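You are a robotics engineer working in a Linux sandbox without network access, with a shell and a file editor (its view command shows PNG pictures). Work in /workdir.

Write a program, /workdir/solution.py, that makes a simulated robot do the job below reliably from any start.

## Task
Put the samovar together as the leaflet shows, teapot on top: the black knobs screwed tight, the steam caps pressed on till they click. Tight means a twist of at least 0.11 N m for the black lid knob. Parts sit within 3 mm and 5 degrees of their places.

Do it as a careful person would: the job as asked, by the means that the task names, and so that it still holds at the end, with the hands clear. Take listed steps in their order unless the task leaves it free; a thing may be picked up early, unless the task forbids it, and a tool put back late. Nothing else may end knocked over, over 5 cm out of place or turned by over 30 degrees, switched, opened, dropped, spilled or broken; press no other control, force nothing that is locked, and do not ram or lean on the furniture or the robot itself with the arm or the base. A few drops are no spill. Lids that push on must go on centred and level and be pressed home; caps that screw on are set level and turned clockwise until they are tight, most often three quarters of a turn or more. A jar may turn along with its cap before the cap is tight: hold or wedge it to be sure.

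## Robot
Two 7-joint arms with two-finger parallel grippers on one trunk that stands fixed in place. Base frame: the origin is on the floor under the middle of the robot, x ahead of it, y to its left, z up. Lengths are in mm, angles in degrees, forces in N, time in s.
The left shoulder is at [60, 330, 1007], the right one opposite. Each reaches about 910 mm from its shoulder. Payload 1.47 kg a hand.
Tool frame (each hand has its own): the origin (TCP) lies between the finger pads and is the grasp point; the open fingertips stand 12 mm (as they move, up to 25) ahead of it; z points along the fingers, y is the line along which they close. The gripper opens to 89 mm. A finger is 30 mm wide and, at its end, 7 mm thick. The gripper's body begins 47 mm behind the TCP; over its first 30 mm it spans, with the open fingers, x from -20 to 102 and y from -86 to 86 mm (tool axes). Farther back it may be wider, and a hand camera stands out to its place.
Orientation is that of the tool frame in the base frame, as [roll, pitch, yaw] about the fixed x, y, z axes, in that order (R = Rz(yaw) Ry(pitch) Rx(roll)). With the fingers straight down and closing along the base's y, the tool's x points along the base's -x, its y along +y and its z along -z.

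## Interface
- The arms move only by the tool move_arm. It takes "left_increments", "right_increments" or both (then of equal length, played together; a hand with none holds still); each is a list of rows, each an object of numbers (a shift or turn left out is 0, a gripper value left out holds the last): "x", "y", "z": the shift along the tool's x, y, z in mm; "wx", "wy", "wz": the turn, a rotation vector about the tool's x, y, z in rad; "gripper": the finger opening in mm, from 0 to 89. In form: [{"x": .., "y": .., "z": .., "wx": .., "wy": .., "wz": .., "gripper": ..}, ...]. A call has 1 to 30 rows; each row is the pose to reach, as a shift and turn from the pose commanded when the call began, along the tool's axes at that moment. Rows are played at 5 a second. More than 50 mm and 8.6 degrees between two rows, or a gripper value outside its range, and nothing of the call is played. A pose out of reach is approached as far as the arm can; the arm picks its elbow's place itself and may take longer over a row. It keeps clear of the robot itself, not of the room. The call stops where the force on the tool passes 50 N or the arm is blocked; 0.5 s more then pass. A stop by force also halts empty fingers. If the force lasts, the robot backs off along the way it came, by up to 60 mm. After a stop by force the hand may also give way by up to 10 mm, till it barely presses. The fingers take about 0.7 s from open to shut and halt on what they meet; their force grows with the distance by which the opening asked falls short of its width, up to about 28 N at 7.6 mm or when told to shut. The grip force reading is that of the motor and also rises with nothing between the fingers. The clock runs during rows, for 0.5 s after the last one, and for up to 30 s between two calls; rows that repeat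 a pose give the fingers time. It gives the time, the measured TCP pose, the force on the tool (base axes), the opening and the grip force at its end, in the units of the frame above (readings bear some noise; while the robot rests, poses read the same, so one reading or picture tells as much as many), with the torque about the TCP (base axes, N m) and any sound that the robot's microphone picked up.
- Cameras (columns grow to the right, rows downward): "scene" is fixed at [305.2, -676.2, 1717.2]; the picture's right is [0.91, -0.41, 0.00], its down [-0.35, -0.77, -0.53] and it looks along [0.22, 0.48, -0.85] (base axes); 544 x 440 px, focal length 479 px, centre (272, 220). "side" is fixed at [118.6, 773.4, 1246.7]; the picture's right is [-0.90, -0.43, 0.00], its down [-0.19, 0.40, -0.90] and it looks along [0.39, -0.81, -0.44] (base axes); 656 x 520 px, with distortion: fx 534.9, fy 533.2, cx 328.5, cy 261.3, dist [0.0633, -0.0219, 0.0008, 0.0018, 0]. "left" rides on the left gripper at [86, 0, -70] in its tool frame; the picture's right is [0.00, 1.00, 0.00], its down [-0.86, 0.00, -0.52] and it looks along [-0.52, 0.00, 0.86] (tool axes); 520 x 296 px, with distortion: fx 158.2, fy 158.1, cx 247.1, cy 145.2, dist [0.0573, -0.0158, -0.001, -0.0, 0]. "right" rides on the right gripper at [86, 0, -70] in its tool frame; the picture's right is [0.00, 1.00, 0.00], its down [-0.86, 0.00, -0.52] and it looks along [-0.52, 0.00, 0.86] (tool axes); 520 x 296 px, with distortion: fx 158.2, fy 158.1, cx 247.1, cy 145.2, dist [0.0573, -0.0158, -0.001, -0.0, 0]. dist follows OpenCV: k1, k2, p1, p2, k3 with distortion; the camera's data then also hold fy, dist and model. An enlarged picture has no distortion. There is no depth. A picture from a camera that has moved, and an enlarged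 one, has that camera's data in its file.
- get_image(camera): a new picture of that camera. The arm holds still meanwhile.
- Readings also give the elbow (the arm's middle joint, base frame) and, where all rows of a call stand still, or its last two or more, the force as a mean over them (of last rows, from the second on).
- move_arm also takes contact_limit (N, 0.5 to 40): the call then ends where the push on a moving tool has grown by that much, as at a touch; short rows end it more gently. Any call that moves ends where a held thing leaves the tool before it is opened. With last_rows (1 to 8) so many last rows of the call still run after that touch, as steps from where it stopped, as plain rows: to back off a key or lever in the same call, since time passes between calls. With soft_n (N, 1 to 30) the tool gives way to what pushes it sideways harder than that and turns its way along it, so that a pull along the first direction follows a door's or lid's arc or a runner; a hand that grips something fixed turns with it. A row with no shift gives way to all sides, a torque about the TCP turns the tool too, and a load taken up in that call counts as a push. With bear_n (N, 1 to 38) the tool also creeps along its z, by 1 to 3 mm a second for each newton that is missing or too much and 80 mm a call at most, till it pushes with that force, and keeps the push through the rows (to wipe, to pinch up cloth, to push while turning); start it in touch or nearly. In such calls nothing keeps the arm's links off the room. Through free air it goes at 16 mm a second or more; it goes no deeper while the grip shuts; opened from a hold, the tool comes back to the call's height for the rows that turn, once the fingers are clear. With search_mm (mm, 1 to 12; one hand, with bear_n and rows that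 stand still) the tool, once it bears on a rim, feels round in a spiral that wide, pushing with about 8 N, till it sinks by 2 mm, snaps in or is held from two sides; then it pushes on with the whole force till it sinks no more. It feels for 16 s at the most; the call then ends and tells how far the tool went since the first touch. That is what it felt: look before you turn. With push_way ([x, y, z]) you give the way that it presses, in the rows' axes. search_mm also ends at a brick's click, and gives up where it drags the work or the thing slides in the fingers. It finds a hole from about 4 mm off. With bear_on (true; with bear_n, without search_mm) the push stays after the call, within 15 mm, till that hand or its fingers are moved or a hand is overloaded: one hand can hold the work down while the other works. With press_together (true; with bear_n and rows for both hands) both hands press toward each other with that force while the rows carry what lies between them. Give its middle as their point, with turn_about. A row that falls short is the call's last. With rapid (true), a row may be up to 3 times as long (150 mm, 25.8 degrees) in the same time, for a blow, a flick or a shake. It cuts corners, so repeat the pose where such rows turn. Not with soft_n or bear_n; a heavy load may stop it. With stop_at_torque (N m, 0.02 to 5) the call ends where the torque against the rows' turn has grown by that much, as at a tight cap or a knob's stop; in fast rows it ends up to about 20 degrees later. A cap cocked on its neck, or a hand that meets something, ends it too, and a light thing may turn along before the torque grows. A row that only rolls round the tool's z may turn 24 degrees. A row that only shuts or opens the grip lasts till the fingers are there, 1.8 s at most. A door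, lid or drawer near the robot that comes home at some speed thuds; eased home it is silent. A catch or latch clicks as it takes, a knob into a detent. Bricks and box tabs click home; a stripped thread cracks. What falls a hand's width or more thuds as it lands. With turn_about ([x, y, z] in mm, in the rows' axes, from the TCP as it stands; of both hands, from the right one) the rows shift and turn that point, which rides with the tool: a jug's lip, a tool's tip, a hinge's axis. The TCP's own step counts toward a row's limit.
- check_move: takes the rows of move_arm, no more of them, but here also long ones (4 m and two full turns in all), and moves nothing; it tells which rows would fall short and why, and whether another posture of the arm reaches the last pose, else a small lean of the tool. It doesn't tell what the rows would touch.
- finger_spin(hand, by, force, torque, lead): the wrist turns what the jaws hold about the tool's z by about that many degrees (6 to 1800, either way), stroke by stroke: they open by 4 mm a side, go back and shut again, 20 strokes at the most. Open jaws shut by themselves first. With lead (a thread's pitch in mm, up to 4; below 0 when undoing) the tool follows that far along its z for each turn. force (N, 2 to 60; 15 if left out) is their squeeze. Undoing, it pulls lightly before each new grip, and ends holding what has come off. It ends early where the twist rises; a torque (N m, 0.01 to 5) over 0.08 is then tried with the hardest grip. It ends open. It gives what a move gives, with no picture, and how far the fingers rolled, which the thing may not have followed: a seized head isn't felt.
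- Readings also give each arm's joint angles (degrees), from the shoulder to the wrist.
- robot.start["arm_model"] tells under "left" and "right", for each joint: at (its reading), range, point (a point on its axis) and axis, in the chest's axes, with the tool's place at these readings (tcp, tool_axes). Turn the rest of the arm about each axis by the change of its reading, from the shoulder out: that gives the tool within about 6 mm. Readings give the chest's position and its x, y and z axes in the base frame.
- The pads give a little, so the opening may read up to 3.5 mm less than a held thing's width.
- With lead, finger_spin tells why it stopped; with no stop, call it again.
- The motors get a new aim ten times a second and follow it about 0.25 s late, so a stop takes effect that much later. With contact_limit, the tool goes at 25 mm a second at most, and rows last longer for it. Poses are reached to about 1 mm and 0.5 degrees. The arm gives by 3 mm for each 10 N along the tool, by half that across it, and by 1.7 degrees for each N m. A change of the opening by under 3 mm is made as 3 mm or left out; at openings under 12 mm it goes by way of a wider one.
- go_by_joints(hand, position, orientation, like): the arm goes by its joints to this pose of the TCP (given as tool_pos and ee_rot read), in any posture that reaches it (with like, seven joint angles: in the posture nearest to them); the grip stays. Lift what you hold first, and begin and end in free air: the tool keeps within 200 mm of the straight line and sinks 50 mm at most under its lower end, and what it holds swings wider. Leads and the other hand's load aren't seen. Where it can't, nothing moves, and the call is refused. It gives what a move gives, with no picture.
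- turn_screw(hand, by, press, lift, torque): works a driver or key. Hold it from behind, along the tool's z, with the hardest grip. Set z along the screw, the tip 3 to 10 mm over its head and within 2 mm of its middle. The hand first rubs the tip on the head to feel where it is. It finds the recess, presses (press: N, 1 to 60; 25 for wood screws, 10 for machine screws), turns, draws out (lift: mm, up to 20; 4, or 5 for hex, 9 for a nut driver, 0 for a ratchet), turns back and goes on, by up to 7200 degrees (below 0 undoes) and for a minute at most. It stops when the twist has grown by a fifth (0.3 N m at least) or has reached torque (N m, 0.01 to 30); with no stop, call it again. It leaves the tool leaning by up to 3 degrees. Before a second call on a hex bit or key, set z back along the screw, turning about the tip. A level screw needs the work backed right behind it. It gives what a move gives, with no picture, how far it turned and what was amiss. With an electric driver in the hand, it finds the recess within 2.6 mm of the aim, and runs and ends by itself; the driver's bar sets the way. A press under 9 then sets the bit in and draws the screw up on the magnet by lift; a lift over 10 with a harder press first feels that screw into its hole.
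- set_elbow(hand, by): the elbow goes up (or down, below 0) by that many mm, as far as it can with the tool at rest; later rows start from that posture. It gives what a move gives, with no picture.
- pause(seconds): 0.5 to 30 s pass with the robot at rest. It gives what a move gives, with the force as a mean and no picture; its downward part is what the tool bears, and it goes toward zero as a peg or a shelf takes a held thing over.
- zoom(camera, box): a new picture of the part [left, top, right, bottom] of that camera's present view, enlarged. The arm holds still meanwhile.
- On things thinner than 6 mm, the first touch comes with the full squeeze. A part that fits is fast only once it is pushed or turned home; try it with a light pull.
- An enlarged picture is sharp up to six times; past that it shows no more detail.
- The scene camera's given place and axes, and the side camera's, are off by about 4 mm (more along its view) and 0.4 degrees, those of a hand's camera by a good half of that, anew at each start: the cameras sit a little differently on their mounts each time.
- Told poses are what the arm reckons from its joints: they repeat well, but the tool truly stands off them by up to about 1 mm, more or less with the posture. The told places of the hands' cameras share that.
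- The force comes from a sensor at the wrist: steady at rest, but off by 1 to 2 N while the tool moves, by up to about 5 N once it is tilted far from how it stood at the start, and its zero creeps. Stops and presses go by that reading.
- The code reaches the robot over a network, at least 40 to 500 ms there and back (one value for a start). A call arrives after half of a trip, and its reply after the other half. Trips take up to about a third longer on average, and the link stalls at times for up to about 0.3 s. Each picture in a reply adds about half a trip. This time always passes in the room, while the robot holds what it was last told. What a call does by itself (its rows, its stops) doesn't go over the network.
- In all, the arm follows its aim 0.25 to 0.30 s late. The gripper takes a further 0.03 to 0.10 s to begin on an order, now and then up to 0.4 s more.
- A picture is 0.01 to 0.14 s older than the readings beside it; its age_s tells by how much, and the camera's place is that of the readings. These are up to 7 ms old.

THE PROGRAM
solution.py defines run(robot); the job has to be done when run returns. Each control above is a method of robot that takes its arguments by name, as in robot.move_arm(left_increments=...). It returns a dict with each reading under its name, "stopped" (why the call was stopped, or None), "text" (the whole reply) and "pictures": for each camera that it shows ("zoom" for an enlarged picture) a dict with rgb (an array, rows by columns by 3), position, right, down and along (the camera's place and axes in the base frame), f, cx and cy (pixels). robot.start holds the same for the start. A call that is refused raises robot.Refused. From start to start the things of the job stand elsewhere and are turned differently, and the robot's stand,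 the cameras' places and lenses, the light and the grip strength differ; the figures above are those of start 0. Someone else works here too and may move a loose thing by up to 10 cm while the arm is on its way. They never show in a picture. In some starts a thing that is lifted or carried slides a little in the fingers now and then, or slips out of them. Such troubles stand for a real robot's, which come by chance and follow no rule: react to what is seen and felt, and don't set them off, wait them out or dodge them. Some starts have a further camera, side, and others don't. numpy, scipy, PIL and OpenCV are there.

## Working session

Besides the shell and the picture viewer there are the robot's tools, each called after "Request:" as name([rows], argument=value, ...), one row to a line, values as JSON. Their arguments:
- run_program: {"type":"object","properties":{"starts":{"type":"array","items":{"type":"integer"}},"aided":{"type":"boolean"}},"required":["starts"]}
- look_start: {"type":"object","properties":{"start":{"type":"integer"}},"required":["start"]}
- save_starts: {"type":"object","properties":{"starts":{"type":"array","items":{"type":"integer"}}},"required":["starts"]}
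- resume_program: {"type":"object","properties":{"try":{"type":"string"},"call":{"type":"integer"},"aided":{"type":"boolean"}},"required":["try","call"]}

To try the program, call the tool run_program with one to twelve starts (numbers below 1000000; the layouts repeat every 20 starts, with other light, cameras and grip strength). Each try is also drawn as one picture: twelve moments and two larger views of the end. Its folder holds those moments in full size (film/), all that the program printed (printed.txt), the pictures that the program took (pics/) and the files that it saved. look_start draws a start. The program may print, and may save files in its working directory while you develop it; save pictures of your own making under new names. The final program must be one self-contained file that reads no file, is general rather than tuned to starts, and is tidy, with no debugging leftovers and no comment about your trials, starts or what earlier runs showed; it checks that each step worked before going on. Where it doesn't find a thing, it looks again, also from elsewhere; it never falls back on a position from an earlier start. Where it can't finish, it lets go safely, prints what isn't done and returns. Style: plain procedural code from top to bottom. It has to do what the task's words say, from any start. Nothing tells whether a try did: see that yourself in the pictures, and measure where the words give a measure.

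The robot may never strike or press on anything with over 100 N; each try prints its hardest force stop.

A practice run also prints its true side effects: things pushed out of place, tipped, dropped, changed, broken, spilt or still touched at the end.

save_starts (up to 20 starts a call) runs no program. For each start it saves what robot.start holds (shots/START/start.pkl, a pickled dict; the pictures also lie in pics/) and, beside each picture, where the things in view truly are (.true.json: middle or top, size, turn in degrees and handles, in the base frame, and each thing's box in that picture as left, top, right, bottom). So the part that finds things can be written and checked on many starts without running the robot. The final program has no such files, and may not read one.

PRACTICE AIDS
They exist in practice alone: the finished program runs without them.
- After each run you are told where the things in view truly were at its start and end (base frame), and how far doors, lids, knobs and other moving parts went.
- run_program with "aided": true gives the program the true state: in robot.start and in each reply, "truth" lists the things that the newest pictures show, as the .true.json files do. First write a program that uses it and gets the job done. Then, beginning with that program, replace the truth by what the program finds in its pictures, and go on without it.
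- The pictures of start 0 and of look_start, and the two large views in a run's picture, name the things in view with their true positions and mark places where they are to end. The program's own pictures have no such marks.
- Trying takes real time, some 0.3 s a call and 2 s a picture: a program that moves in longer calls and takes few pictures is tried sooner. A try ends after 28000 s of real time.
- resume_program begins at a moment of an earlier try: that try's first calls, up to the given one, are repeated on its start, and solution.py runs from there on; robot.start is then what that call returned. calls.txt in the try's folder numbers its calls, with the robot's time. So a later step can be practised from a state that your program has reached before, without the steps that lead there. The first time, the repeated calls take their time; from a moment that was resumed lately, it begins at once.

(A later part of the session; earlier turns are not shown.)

View /tmp/p189.png

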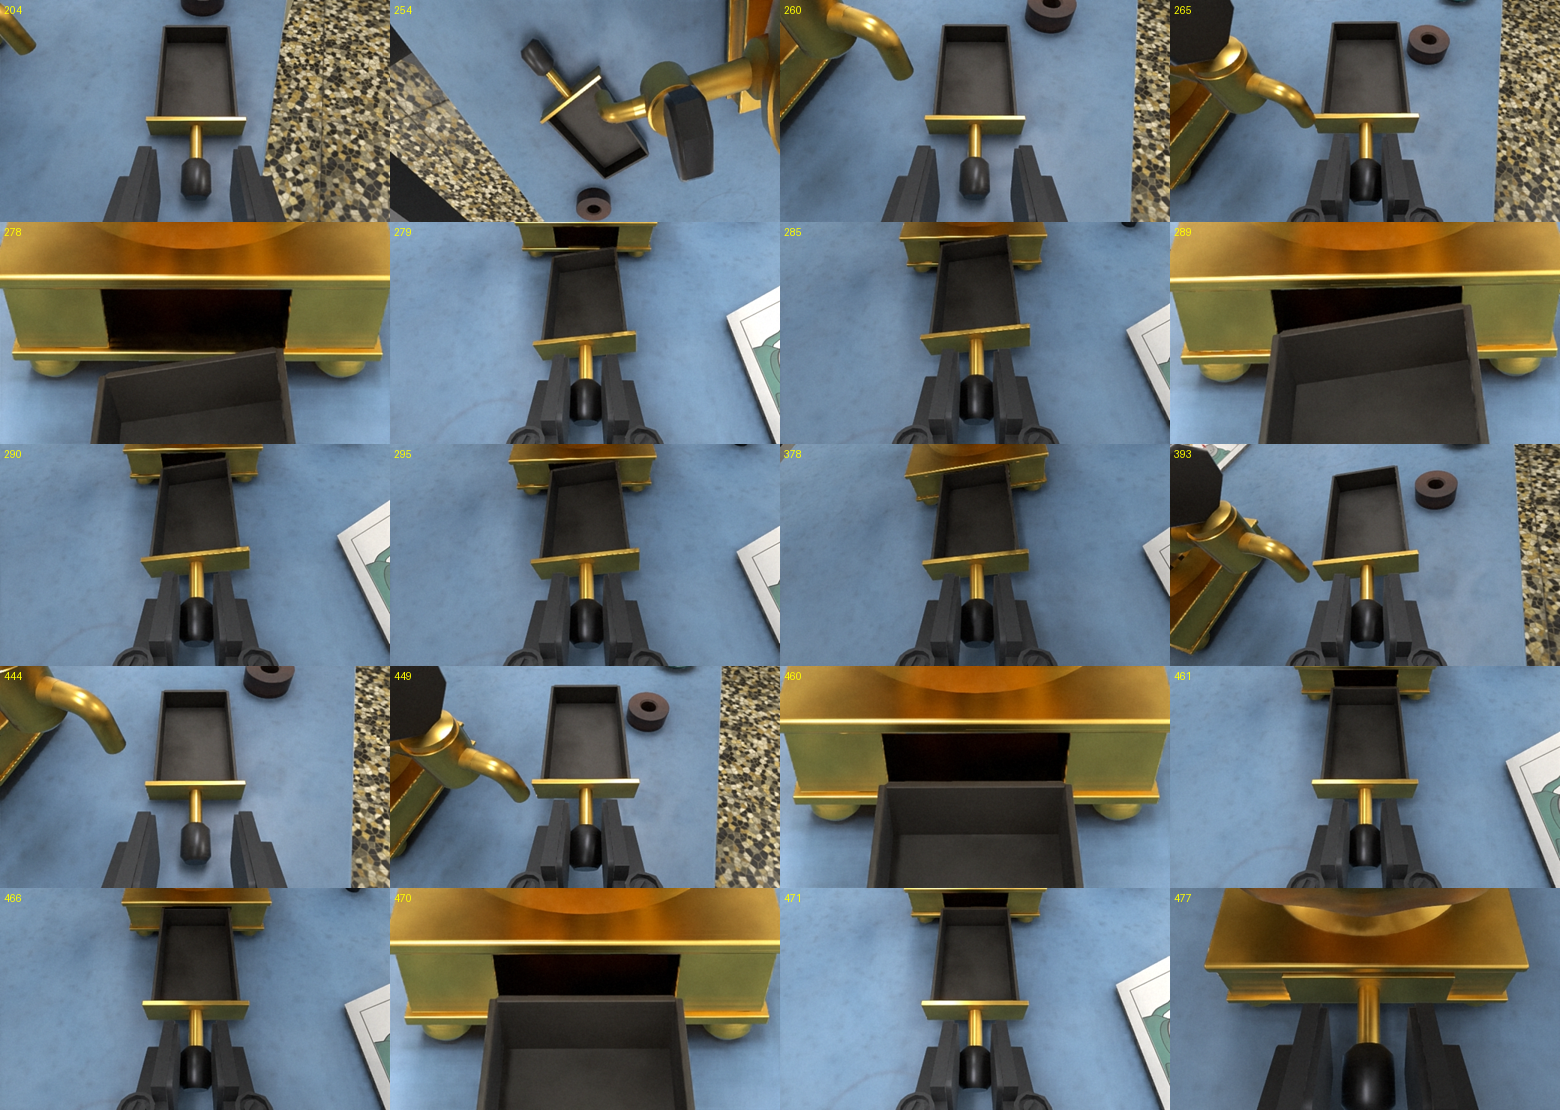

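Request:
run_program(starts=[192,193,194,195,196,197,198,199,200,201,202,209])

```text
start 192: the program ran to its end; ended at 1255 s after 744 calls; force stops 0; side effects: none; picture: runs/046_start192/film.png
truly, at the start (base frame, mm): ash pan middle [429.0, -241.0, 749.0], turned -93.0 degrees; samovar tap plug middle [499.0, -239.0, 769.0], turned 57.0 degrees; copper fire tube middle [294.0, 354.0, 812.0], turned 78.0 degrees; charcoal basket middle [282.0, 435.0, 796.0], turned -122.0 degrees; brass samovar lid middle [421.0, 244.0, 755.0], turned -88.0 degrees; brass teapot crown middle [625.0, 110.0, 765.0], turned -113.0 degrees; green teapot middle [319.0, -288.0, 771.0], turned -94.0 degrees; tea strainer middle [474.0, -452.0, 762.0], turned 90.0 degrees; green teapot lid middle [242.0, -12.0, 755.0], turned -124.0 degrees; black lid knob middle [499.0, 123.0, 753.0], turned -13.0 degrees; black lid knob middle [282.0, 291.0, 753.0], turned -100.0 degrees; copper steam cap middle [280.0, 148.0, 748.0], turned 70.0 degrees; copper steam cap middle [335.0, 127.0, 748.0], turned -12.0 degrees; brass samovar boiler middle [408.0, -10.0, 827.0], turned -90.0 degrees
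truly, at the end (base frame, mm): ash pan middle [445.0, -45.0, 762.0], turned -90.0 degrees; samovar tap plug middle [337.0, -10.0, 845.0], turned -90.0 degrees; copper fire tube middle [445.0, -10.0, 883.0], turned 75.0 degrees; charcoal basket middle [445.0, -10.0, 911.0], turned -80.0 degrees; brass samovar lid middle [446.0, -10.0, 923.0], turned -89.0 degrees; brass teapot crown middle [446.0, -10.0, 963.0], turned -115.0 degrees; green teapot middle [445.0, -10.0, 1005.0], turned -89.0 degrees; tea strainer middle [446.0, -10.0, 1025.0], turned -179.0 degrees; green teapot lid middle [445.0, -10.0, 1055.0], turned -101.0 degrees; black lid knob middle [445.0, 38.0, 933.0], turned 50.0 degrees; black lid knob middle [447.0, -58.0, 933.0], turned -169.0 degrees; copper steam cap middle [398.0, -11.0, 927.0], turned -75.0 degrees; copper steam cap middle [494.0, -9.0, 927.0], turned -16.0 degrees
Done: the samovar is put together.

start 193: the program ran to its end; ended at 1264 s after 694 calls; force stops 0; side effects: none; picture: runs/046_start193/film.png
truly, at the start (base frame, mm): ash pan middle [583.0, -144.0, 749.0], turned 86.0 degrees; samovar tap plug middle [394.0, 167.0, 769.0], turned 162.0 degrees; copper fire tube middle [788.0, 40.0, 812.0], turned 157.0 degrees; charcoal basket middle [730.0, 116.0, 796.0], turned -15.0 degrees; brass samovar lid middle [457.0, 335.0, 755.0], turned -79.0 degrees; brass teapot crown middle [787.0, 333.0, 765.0], turned -112.0 degrees; green teapot middle [449.0, -248.0, 771.0], turned 167.0 degrees; tea strainer middle [559.0, -368.0, 762.0], turned 34.0 degrees; green teapot lid middle [375.0, 1.0, 755.0], turned 162.0 degrees; black lid knob middle [442.0, -160.0, 753.0], turned -9.0 degrees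; black lid knob middle [364.0, -118.0, 753.0], turned 132.0 degrees; copper steam cap middle [453.0, 199.0, 748.0], turned -113.0 degrees; copper steam cap middle [710.0, 167.0, 748.0], turned 80.0 degrees; brass samovar boiler middle [558.0, 40.0, 827.0], turned -90.0 degrees
truly, at the end (base frame, mm): ash pan middle [595.0, 5.0, 762.0], turned -90.0 degrees; samovar tap plug middle [487.0, 40.0, 845.0], turned 89.0 degrees; copper fire tube middle [595.0, 40.0, 883.0], turned 176.0 degrees; charcoal basket middle [595.0, 39.0, 911.0], turned -51.0 degrees; brass samovar lid middle [596.0, 40.0, 923.0], turned -88.0 degrees; brass teapot crown middle [596.0, 40.0, 963.0], turned -115.0 degrees; green teapot middle [595.0, 41.0, 1005.0], turned -89.0 degrees; tea strainer middle [596.0, 39.0, 1025.0], turned 61.0 degrees; green teapot lid middle [596.0, 39.0, 1055.0], turned 112.0 degrees; black lid knob middle [597.0, -8.0, 933.0], turned -140.0 degrees; black lid knob middle [594.0, 88.0, 933.0], turned 47.0 degrees; copper steam cap middle [644.0, 41.0, 927.0], turned -167.0 degrees; copper steam cap middle [548.0, 38.0, 927.0], turned 164.0 degrees; foil-wrapped kebab middle [385.0, -850.0, 755.0], turned -6.0 degrees
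Trouble with the lid knob: it is not where it was
Done: the samovar is put together.

start 194: the program ran to its end; ended at 1462 s after 782 calls; force stops 0; side effects: none; picture: runs/046_start194/film.png
truly, at the start (base frame, mm): ash pan middle [559.0, -353.0, 749.0], turned -172.0 degrees; samovar tap plug middle [398.0, -85.0, 769.0], turned 47.0 degrees; copper fire tube middle [724.0, -55.0, 812.0], turned 125.0 degrees; charcoal basket middle [555.0, 406.0, 796.0], turned -87.0 degrees; brass samovar lid middle [499.0, 160.0, 755.0], turned -178.0 degrees; brass teapot crown middle [651.0, 148.0, 765.0], turned 66.0 degrees; green teapot middle [414.0, -384.0, 771.0], turned -84.0 degrees; tea strainer middle [516.0, -444.0, 762.0], turned -91.0 degrees; green teapot lid middle [626.0, -256.0, 755.0], turned -93.0 degrees; black lid knob middle [383.0, 173.0, 753.0], turned -155.0 degrees; black lid knob middle [353.0, 318.0, 753.0], turned -108.0 degrees; copper steam cap middle [619.0, 350.0, 748.0], turned 94.0 degrees; copper steam cap middle [423.0, 349.0, 748.0], turned -124.0 degrees; brass samovar boiler middle [558.0, -60.0, 827.0], turned -90.0 degrees
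truly, at the end (base frame, mm): ash pan middle [595.0, -94.0, 762.0], turned -90.0 degrees; samovar tap plug middle [487.0, -60.0, 845.0], turned -91.0 degrees; copper fire tube middle [595.0, -60.0, 882.0], turned 104.0 degrees; charcoal basket middle [595.0, -60.0, 911.0], turned -170.0 degrees; brass samovar lid middle [595.0, -59.0, 923.0], turned -90.0 degrees; brass teapot crown middle [595.0, -60.0, 963.0], turned 28.0 degrees; green teapot middle [596.0, -61.0, 1005.0], turned -90.0 degrees; tea strainer middle [596.0, -60.0, 1025.0], turned -72.0 degrees; green teapot lid middle [595.0, -60.0, 1055.0], turned -154.0 degrees; black lid knob middle [595.0, -11.0, 933.0], turned -55.0 degrees; black lid knob middle [595.0, -107.0, 933.0], turned -117.0 degrees; copper steam cap middle [547.0, -59.0, 927.0], turned -78.0 degrees; copper steam cap middle [643.0, -60.0, 927.0], turned 114.0 degrees
Trouble with the lid knob: stopped in row 7 (left hand): the held thing left the tool
Trouble with the steam cap: stopped in row 6 (left hand): the held thing left the tool
Done: the samovar is put together.

start 195: the program ran to its end; ended at 1326 s after 761 calls; force stops 0; side effects: none; picture: runs/046_start195/film.png
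truly, at the start (base frame, mm): ash pan middle [498.0, -316.0, 749.0], turned -109.0 degrees; samovar tap plug middle [269.0, -116.0, 769.0], turned 3.0 degrees; copper fire tube middle [356.0, 289.0, 812.0], turned 133.0 degrees; charcoal basket middle [298.0, 82.0, 796.0], turned 98.0 degrees; brass samovar lid middle [635.0, 142.0, 755.0], turned 155.0 degrees; brass teapot crown middle [550.0, 303.0, 765.0], turned -23.0 degrees; green teapot middle [340.0, -312.0, 771.0], turned -160.0 degrees; tea strainer middle [509.0, -479.0, 762.0], turned -30.0 degrees; green teapot lid middle [412.0, -540.0, 755.0], turned 60.0 degrees; black lid knob middle [296.0, 354.0, 753.0], turned 78.0 degrees; black lid knob middle [424.0, 260.0, 753.0], turned -135.0 degrees; copper steam cap middle [393.0, 86.0, 748.0], turned 117.0 degrees; copper steam cap middle [427.0, 387.0, 748.0], turned -54.0 degrees; brass samovar boiler middle [458.0, -60.0, 827.0], turned -90.0 degrees; samovar leaflet middle [694.0, -390.0, 873.0], turned -90.0 degrees
truly, at the end (base frame, mm): ash pan middle [495.0, -95.0, 762.0], turned -90.0 degrees; samovar tap plug middle [387.0, -60.0, 845.0], turned -91.0 degrees; copper fire tube middle [495.0, -60.0, 883.0], turned 17.0 degrees; charcoal basket middle [496.0, -60.0, 911.0], turned 105.0 degrees; brass samovar lid middle [496.0, -60.0, 923.0], turned 91.0 degrees; brass teapot crown middle [495.0, -61.0, 963.0], turned -157.0 degrees; green teapot middle [496.0, -60.0, 1005.0], turned -89.0 degrees; tea strainer middle [496.0, -60.0, 1025.0], turned -114.0 degrees; green teapot lid middle [496.0, -61.0, 1055.0], turned -37.0 degrees; black lid knob middle [496.0, -108.0, 933.0], turned 57.0 degrees; black lid knob middle [495.0, -12.0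, 933.0], turned -35.0 degrees; copper steam cap middle [544.0, -59.0, 927.0], turned 113.0 degrees; copper steam cap middle [448.0, -61.0, 927.0], turned 126.0 degrees
Done: the samovar is put together.

start 196: the program ran to its end; ended at 1344 s after 634 calls; force stops 0; side effects: none; picture: runs/046_start196/film.png
truly, at the start (base frame, mm): ash pan middle [579.0, -293.0, 749.0], turned -108.0 degrees; samovar tap plug middle [665.0, -280.0, 769.0], turned -130.0 degrees; copper fire tube middle [485.0, -204.0, 812.0], turned 73.0 degrees; charcoal basket middle [633.0, 111.0, 796.0], turned 161.0 degrees; brass samovar lid middle [451.0, 371.0, 755.0], turned -30.0 degrees; brass teapot crown middle [645.0, 295.0, 765.0], turned 30.0 degrees; green teapot middle [456.0, -416.0, 771.0], turned 93.0 degrees; tea strainer middle [591.0, -435.0, 762.0], turned 156.0 degrees; green teapot lid middle [610.0, -554.0, 755.0], turned -2.0 degrees; black lid knob middle [500.0, 175.0, 753.0], turned -137.0 degrees; black lid knob middle [419.0, 41.0, 753.0], turned -163.0 degrees; copper steam cap middle [535.0, 90.0, 748.0], turned -153.0 degrees; copper steam cap middle [725.0, 65.0, 748.0], turned 120.0 degrees; brass samovar boiler middle [558.0, -60.0, 827.0], turned -90.0 degrees
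truly, at the end (base frame, mm): ash pan middle [595.0, -95.0, 762.0], turned -90.0 degrees; samovar tap plug middle [487.0, -60.0, 845.0], turned 88.0 degrees; copper fire tube middle [595.0, -60.0, 882.0], turned 99.0 degrees; charcoal basket middle [596.0, -60.0, 911.0], turned 145.0 degrees; brass samovar lid middle [596.0, -60.0, 923.0], turned 90.0 degrees; brass teapot crown middle [597.0, -60.0, 963.0], turned -22.0 degrees; green teapot middle [596.0, -60.0, 1005.0], turned -90.0 degrees; tea strainer middle [596.0, -60.0, 1025.0], turned 172.0 degrees; green teapot lid middle [596.0, -60.0, 1055.0], turned 3.0 degrees; black lid knob middle [595.0, -12.0, 933.0], turned -47.0 degrees; black lid knob middle [596.0, -108.0, 933.0], turned 122.0 degrees; copper steam cap middle [548.0, -60.0, 927.0], turned -33.0 degrees; copper steam cap middle [644.0, -60.0, 927.0], turned 176.0 degrees
Done: the samovar is put together.

start 197: the program ran to its end; ended at 1600 s after 905 calls; force stops 0; side effects: none; picture: runs/046_start197/film.png
truly, at the start (base frame, mm): ash pan middle [469.0, -161.0, 749.0], turned -87.0 degrees; samovar tap plug middle [218.0, -75.0, 769.0], turned 2.0 degrees; copper fire tube middle [582.0, 186.0, 812.0], turned -58.0 degrees; charcoal basket middle [450.0, 215.0, 796.0], turned 176.0 degrees; brass samovar lid middle [324.0, 350.0, 755.0], turned 176.0 degrees; brass teapot crown middle [655.0, 313.0, 765.0], turned -84.0 degrees; green teapot middle [241.0, -274.0, 771.0], turned 16.0 degrees; tea strainer middle [443.0, -364.0, 762.0], turned 105.0 degrees; green teapot lid middle [384.0, -188.0, 755.0], turned -104.0 degrees; black lid knob middle [222.0, 231.0, 753.0], turned -155.0 degrees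; black lid knob middle [215.0, 397.0, 753.0], turned 109.0 degrees; copper steam cap middle [520.0, 339.0, 748.0], turned -61.0 degrees; copper steam cap middle [230.0, 66.0, 748.0], turned -166.0 degrees; brass samovar boiler middle [408.0, 40.0, 827.0], turned -90.0 degrees; samovar leaflet middle [637.0, -324.0, 873.0], turned -91.0 degrees
truly, at the end (base frame, mm): ash pan middle [445.0, 5.0, 762.0], turned -90.0 degrees; samovar tap plug middle [337.0, 40.0, 845.0], turned -90.0 degrees; copper fire tube middle [445.0, 40.0, 882.0], turned -57.0 degrees; charcoal basket middle [445.0, 41.0, 911.0], turned 135.0 degrees; brass samovar lid middle [445.0, 40.0, 923.0], turned 90.0 degrees; brass teapot crown middle [445.0, 41.0, 963.0], turned 122.0 degrees; green teapot middle [445.0, 41.0, 1005.0], turned -90.0 degrees; tea strainer middle [445.0, 41.0, 1025.0], turned 142.0 degrees; green teapot lid middle [445.0, 41.0, 1055.0], turned -148.0 degrees; black lid knob middle [445.0, 88.0, 933.0], turned -30.0 degrees; black lid knob middle [445.0, -8.0, 933.0], turned 3.0 degrees; copper steam cap middle [397.0, 40.0, 927.0], turned 124.0 degrees; copper steam cap middle [493.0, 41.0, 927.0], turned 170.0 degrees; foil-wrapped kebab middle [235.0, -850.0, 755.0], turned -6.0 degrees
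Done: the samovar is put together.

start 198: the program ran to its end; ended at 1195 s after 689 calls; force stops 0; side effects: none; picture: runs/046_start198/film.png
truly, at the start (base frame, mm): ash pan middle [522.0, -158.0, 749.0], turned 82.0 degrees; samovar tap plug middle [347.0, 98.0, 769.0], turned 40.0 degrees; copper fire tube middle [728.0, 54.0, 812.0], turned 29.0 degrees; charcoal basket middle [440.0, 247.0, 796.0], turned 112.0 degrees; brass samovar lid middle [611.0, 388.0, 755.0], turned 166.0 degrees; brass teapot crown middle [421.0, 395.0, 765.0], turned -152.0 degrees; green teapot middle [388.0, -272.0, 771.0], turned -9.0 degrees; tea strainer middle [542.0, -280.0, 762.0], turned 126.0 degrees; green teapot lid middle [429.0, -142.0, 755.0], turned 109.0 degrees; black lid knob middle [429.0, 518.0, 753.0], turned 157.0 degrees; black lid knob middle [315.0, 414.0, 753.0], turned -9.0 degrees; copper steam cap middle [365.0, 273.0, 748.0], turned 160.0 degrees; copper steam cap middle [702.0, 132.0, 748.0], turned -135.0 degrees; brass samovar boiler middle [508.0, 90.0, 827.0], turned -90.0 degrees
truly, at the end (base frame, mm): ash pan middle [546.0, 55.0, 762.0], turned -90.0 degrees; samovar tap plug middle [437.0, 90.0, 845.0], turned 90.0 degrees; copper fire tube middle [545.0, 90.0, 883.0], turned 60.0 degrees; charcoal basket middle [545.0, 91.0, 911.0], turned 121.0 degrees; brass samovar lid middle [544.0, 90.0, 923.0], turned 90.0 degrees; brass teapot crown middle [544.0, 90.0, 963.0], turned 50.0 degrees; green teapot middle [544.0, 90.0, 1005.0], turned -89.0 degrees; tea strainer middle [545.0, 89.0, 1025.0], turned 171.0 degrees; green teapot lid middle [545.0, 90.0, 1055.0], turned -180.0 degrees; black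 lid knob middle [544.0, 138.0, 933.0], turned -124.0 degrees; black lid knob middle [545.0, 42.0, 933.0], turned -105.0 degrees; copper steam cap middle [592.0, 90.0, 927.0], turned 167.0 degrees; copper steam cap middle [496.0, 90.0, 927.0], turned -53.0 degrees; foil-wrapped kebab middle [335.0, -800.0, 755.0], turned -6.0 degrees
Trouble with the fire tube: stopped in row 3 (left hand): the held thing left the tool
Done: the samovar is put together.

start 199: the program ran to its end; ended at 1382 s after 649 calls; force stops 0; side effects: none; picture: runs/046_start199/film.png
truly, at the start (base frame, mm): ash pan middle [582.0, -141.0, 749.0], turned -79.0 degrees; samovar tap plug middle [359.0, -55.0, 769.0], turned -135.0 degrees; copper fire tube middle [346.0, 128.0, 812.0], turned 48.0 degrees; charcoal basket middle [725.0, 298.0, 796.0], turned -158.0 degrees; brass samovar lid middle [421.0, 282.0, 755.0], turned -82.0 degrees; brass teapot crown middle [525.0, 482.0, 765.0], turned 86.0 degrees; green teapot middle [481.0, -281.0, 771.0], turned 9.0 degrees; tea strainer middle [549.0, -417.0, 762.0], turned 119.0 degrees; green teapot lid middle [467.0, -128.0, 755.0], turned 97.0 degrees; black lid knob middle [355.0, -162.0, 753.0], turned -91.0 degrees; black lid knob middle [536.0, 241.0, 753.0], turned -80.0 degrees; copper steam cap middle [342.0, 3.0, 748.0], turned 54.0 degrees; copper steam cap middle [537.0, 306.0, 748.0], turned 134.0 degrees; brass samovar boiler middle [508.0, 40.0, 827.0], turned -90.0 degrees
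truly, at the end (base frame, mm): ash pan middle [545.0, 5.0, 762.0], turned -90.0 degrees; samovar tap plug middle [437.0, 40.0, 845.0], turned -90.0 degrees; copper fire tube middle [545.0, 40.0, 882.0], turned 47.0 degrees; charcoal basket middle [545.0, 40.0, 911.0], turned -149.0 degrees; brass samovar lid middle [545.0, 40.0, 923.0], turned -90.0 degrees; brass teapot crown middle [546.0, 40.0, 963.0], turned 86.0 degrees; green teapot middle [545.0, 41.0, 1005.0], turned -90.0 degrees; tea strainer middle [545.0, 40.0, 1025.0], turned 159.0 degrees; green teapot lid middle [545.0, 40.0, 1055.0], turned 57.0 degrees; black lid knob middle [544.0, 88.0, 933.0], turned 97.0 degrees; black lid knob middle [545.0, -8.0, 933.0], turned -165.0 degrees; copper steam cap middle [593.0, 41.0, 927.0], turned -16.0 degrees; copper steam cap middle [497.0, 40.0, 927.0], turned -31.0 degrees; foil-wrapped kebab middle [335.0, -850.0, 755.0], turned -6.0 degrees
Done: the samovar is put together.

start 200: the program ran to its end; ended at 1346 s after 662 calls; force stops 0; side effects: none; picture: runs/046_start200/film.png
truly, at the start (base frame, mm): ash pan middle [677.0, -276.0, 749.0], turned 72.0 degrees; samovar tap plug middle [504.0, 86.0, 769.0], turned 126.0 degrees; copper fire tube middle [814.0, 159.0, 812.0], turned 115.0 degrees; charcoal basket middle [776.0, 19.0, 796.0], turned -9.0 degrees; brass samovar lid middle [647.0, 170.0, 755.0], turned -104.0 degrees; brass teapot crown middle [586.0, 333.0, 765.0], turned -65.0 degrees; green teapot middle [503.0, -442.0, 771.0], turned -6.0 degrees; tea strainer middle [537.0, -336.0, 762.0], turned -159.0 degrees; green teapot lid middle [562.0, -548.0, 755.0], turned 47.0 degrees; black lid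 knob middle [423.0, -130.0, 753.0], turned -43.0 degrees; black lid knob middle [478.0, 157.0, 753.0], turned -10.0 degrees; copper steam cap middle [456.0, 403.0, 748.0], turned 154.0 degrees; copper steam cap middle [460.0, 338.0, 748.0], turned -59.0 degrees; brass samovar boiler middle [608.0, -60.0, 827.0], turned -90.0 degrees
truly, at the end (base frame, mm): ash pan middle [646.0, -94.0, 762.0], turned -90.0 degrees; samovar tap plug middle [537.0, -60.0, 845.0], turned 89.0 degrees; copper fire tube middle [645.0, -59.0, 882.0], turned 75.0 degrees; charcoal basket middle [645.0, -59.0, 911.0], turned -45.0 degrees; brass samovar lid middle [645.0, -59.0, 923.0], turned -89.0 degrees; brass teapot crown middle [646.0, -59.0, 963.0], turned -150.0 degrees; green teapot middle [645.0, -59.0, 1005.0], turned -90.0 degrees; tea strainer middle [645.0, -59.0, 1025.0], turned -146.0 degrees; green teapot lid middle [646.0, -59.0, 1055.0], turned 25.0 degrees; black lid knob middle [646.0, -107.0, 933.0], turned 175.0 degrees; black lid knob middle [645.0, -11.0, 933.0], turned 93.0 degrees; copper steam cap middle [693.0, -59.0, 927.0], turned 75.0 degrees; copper steam cap middle [598.0, -60.0, 927.0], turned 118.0 degrees
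Done: the samovar is put together.

start 201: the program ran to its end; ended at 1210 s after 646 calls; force stops 0; side effects: none; picture: runs/046_start201/film.png
truly, at the start (base frame, mm): ash pan middle [585.0, -435.0, 749.0], turned 107.0 degrees; samovar tap plug middle [666.0, -87.0, 769.0], turned 86.0 degrees; copper fire tube middle [708.0, 126.0, 812.0], turned -171.0 degrees; charcoal basket middle [453.0, 340.0, 796.0], turned 76.0 degrees; brass samovar lid middle [467.0, 156.0, 755.0], turned 74.0 degrees; brass teapot crown middle [648.0, 386.0, 765.0], turned -127.0 degrees; green teapot middle [466.0, -313.0, 771.0], turned -102.0 degrees; tea strainer middle [361.0, -502.0, 762.0], turned 40.0 degrees; green teapot lid middle [327.0, -327.0, 755.0], turned -152.0 degrees; black lid knob middle [397.0, -201.0, 753.0], turned 180.0 degrees; black lid knob middle [368.0, 24.0, 753.0], turned -179.0 degrees; copper steam cap middle [343.0, 209.0, 748.0], turned -80.0 degrees; copper steam cap middle [380.0, 291.0, 748.0], turned 68.0 degrees; brass samovar boiler middle [508.0, -60.0, 827.0], turned -90.0 degrees
truly, at the end (base frame, mm): ash pan middle [545.0, -95.0, 762.0], turned -90.0 degrees; samovar tap plug middle [437.0, -60.0, 845.0], turned -90.0 degrees; copper fire tube middle [545.0, -60.0, 883.0], turned 122.0 degrees; charcoal basket middle [546.0, -60.0, 911.0], turned 27.0 degrees; brass samovar lid middle [546.0, -60.0, 923.0], turned 90.0 degrees; brass teapot crown middle [546.0, -60.0, 963.0], turned -165.0 degrees; green teapot middle [546.0, -59.0, 1005.0], turned -90.0 degrees; tea strainer middle [546.0, -59.0, 1025.0], turned -34.0 degrees; green teapot lid middle [546.0, -60.0, 1055.0], turned -6.0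 degrees; black lid knob middle [546.0, -12.0, 933.0], turned -90.0 degrees; black lid knob middle [546.0, -108.0, 933.0], turned 74.0 degrees; copper steam cap middle [594.0, -60.0, 927.0], turned -175.0 degrees; copper steam cap middle [498.0, -60.0, 927.0], turned -112.0 degrees
Done: the samovar is put together.

start 202: the program ran to its end; ended at 1338 s after 670 calls; force stops 0; side effects: none; picture: runs/046_start202/film.png
truly, at the start (base frame, mm): ash pan middle [510.0, -173.0, 749.0], turned -81.0 degrees; samovar tap plug middle [444.0, -397.0, 769.0], turned -26.0 degrees; copper fire tube middle [313.0, 331.0, 812.0], turned -76.0 degrees; charcoal basket middle [681.0, 127.0, 796.0], turned 132.0 degrees; brass samovar lid middle [507.0, 252.0, 755.0], turned 17.0 degrees; brass teapot crown middle [488.0, 515.0, 765.0], turned -90.0 degrees; green teapot middle [337.0, -267.0, 771.0], turned 0.0 degrees; tea strainer middle [500.0, -328.0, 762.0], turned -82.0 degrees; green teapot lid middle [282.0, -32.0, 755.0], turned -87.0 degrees; black lid knob middle [283.0, 188.0, 753.0], turned -175.0 degrees; black lid knob middle [356.0, 434.0, 753.0], turned 7.0 degrees; copper steam cap middle [395.0, 234.0, 748.0], turned 43.0 degrees; copper steam cap middle [664.0, 315.0, 748.0], turned 50.0 degrees; brass samovar boiler middle [458.0, 40.0, 827.0], turned -90.0 degrees
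truly, at the end (base frame, mm): ash pan middle [496.0, 5.0, 762.0], turned -90.0 degrees; samovar tap plug middle [387.0, 40.0, 845.0], turned -89.0 degrees; copper fire tube middle [495.0, 41.0, 882.0], turned -54.0 degrees; charcoal basket middle [496.0, 41.0, 911.0], turned 154.0 degrees; brass samovar lid middle [496.0, 40.0, 923.0], turned -90.0 degrees; brass teapot crown middle [495.0, 40.0, 963.0], turned 111.0 degrees; green teapot middle [496.0, 41.0, 1005.0], turned -90.0 degrees; tea strainer middle [495.0, 41.0, 1025.0], turned -58.0 degrees; green teapot lid middle [495.0, 41.0, 1055.0], turned -12.0 degrees; black lid knob middle [495.0, -8.0, 933.0], turned 138.0 degrees; black lid knob middle [496.0, 88.0, 933.0], turned 84.0 degrees; copper steam cap middle [448.0, 41.0, 927.0], turned -71.0 degrees; copper steam cap middle [544.0, 40.0, 927.0], turned 32.0 degrees; foil-wrapped kebab middle [285.0, -850.0, 755.0], turned -6.0 degrees
Trouble with the steam cap: it is not where it was
Done: the samovar is put together.

start 209: the program ran to its end; ended at 1126 s after 626 calls; force stops 0; side effects: none; picture: runs/046_start209/film.png
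truly, at the start (base frame, mm): ash pan middle [376.0, -136.0, 749.0], turned 105.0 degrees; samovar tap plug middle [642.0, -379.0, 769.0], turned 168.0 degrees; copper fire tube middle [694.0, 168.0, 812.0], turned -66.0 degrees; charcoal basket middle [793.0, -11.0, 796.0], turned -149.0 degrees; brass samovar lid middle [454.0, 118.0, 755.0], turned -93.0 degrees; brass teapot crown middle [530.0, 358.0, 765.0], turned 175.0 degrees; green teapot middle [518.0, -351.0, 771.0], turned -134.0 degrees; tea strainer middle [607.0, -591.0, 762.0], turned 13.0 degrees; green teapot lid middle [383.0, -360.0, 755.0], turned -71.0 degrees; black lid knob middle [419.0, 271.0, 753.0], turned 169.0 degrees; black lid knob middle [756.0, -90.0, 753.0], turned -148.0 degrees; copper steam cap middle [552.0, 184.0, 748.0], turned 120.0 degrees; copper steam cap middle [652.0, 268.0, 748.0], turned -153.0 degrees; brass samovar boiler middle [558.0, -110.0, 827.0], turned -90.0 degrees
truly, at the end (base frame, mm): ash pan middle [595.0, -145.0, 762.0], turned -90.0 degrees; samovar tap plug middle [487.0, -110.0, 845.0], turned 92.0 degrees; copper fire tube middle [595.0, -110.0, 883.0], turned -104.0 degrees; charcoal basket middle [595.0, -110.0, 911.0], turned 144.0 degrees; brass samovar lid middle [594.0, -110.0, 923.0], turned 90.0 degrees; brass teapot crown middle [594.0, -109.0, 963.0], turned 56.0 degrees; green teapot middle [594.0, -109.0, 1005.0], turned -89.0 degrees; tea strainer middle [594.0, -109.0, 1025.0], turned 35.0 degrees; green teapot lid middle [595.0, -109.0, 1055.0], turned -173.0 degrees; black lid knob middle [594.0, -158.0, 933.0], turned 161.0 degrees; black lid knob middle [594.0, -62.0, 933.0], turned 62.0 degrees; copper steam cap middle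 [546.0, -110.0, 927.0], turned -60.0 degrees; copper steam cap middle [642.0, -110.0, 927.0], turned 173.0 degrees
Done: the samovar is put together.
```

```bash
cd /workdir; cmp solution.py runs/046_start209/solution.py && cmp solution.py runs/045_start180/solution.py && echo same; grep -nE "open\(|pickle|truth|DEV|TODO" solution.py; cat runs/04[56]_start*/printed.txt | sed 's/stopped in row.*hand): //; s/Trouble with the [a-z ]*: //' | sort | uniq -c; grep -l "left the tool" runs/04[56]_start*/printed.txt | wc -l
```

```text
same
     24 Done: the samovar is put together.
      1 it does not slide home
      4 it is not where it was
      1 the fingers did not close on it
      7 the held thing left the tool
5
```

View /workdir/runs/046_start194/film.png

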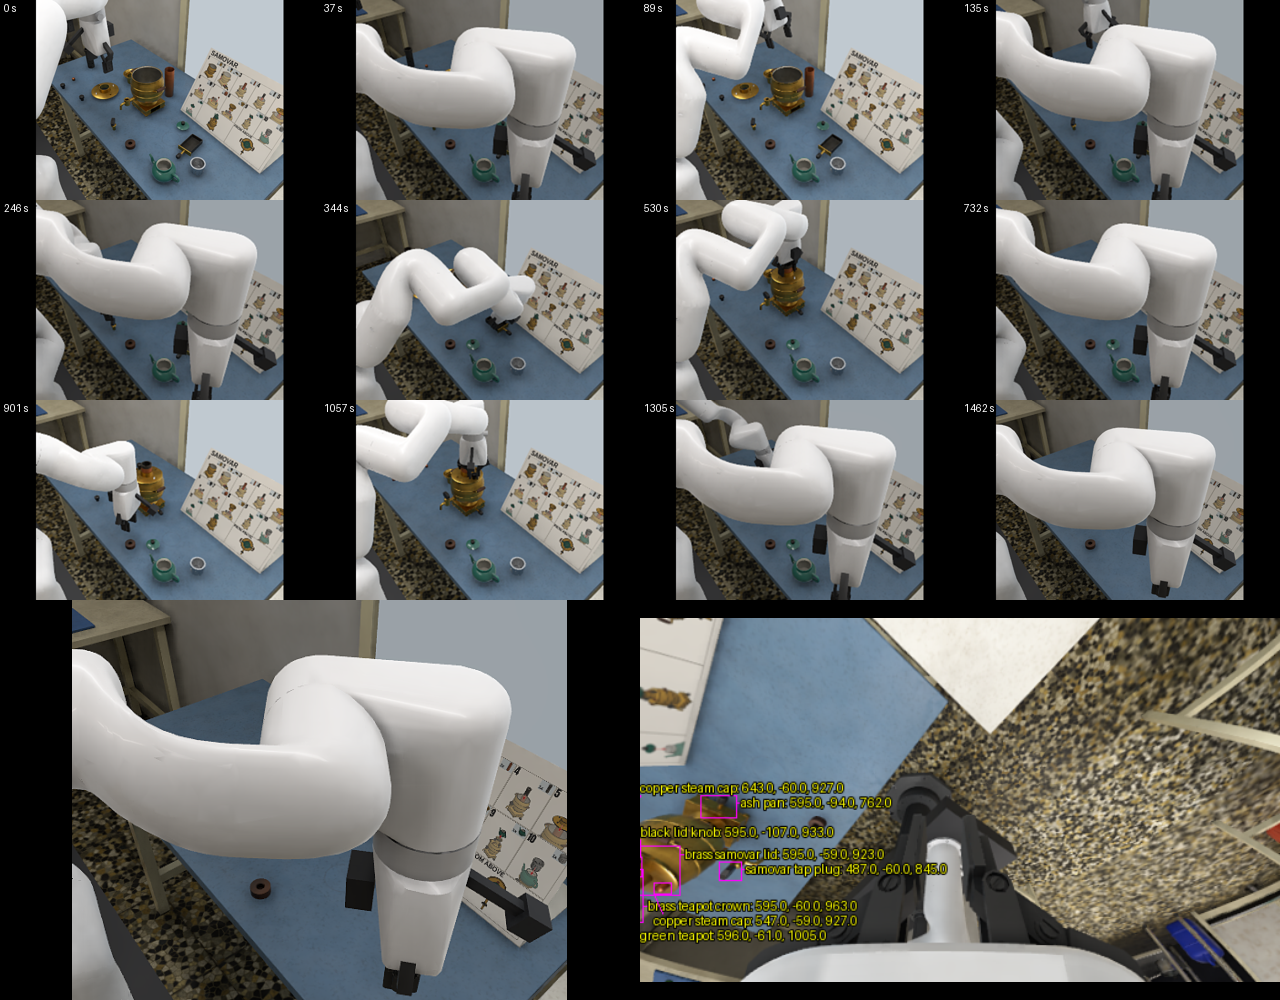

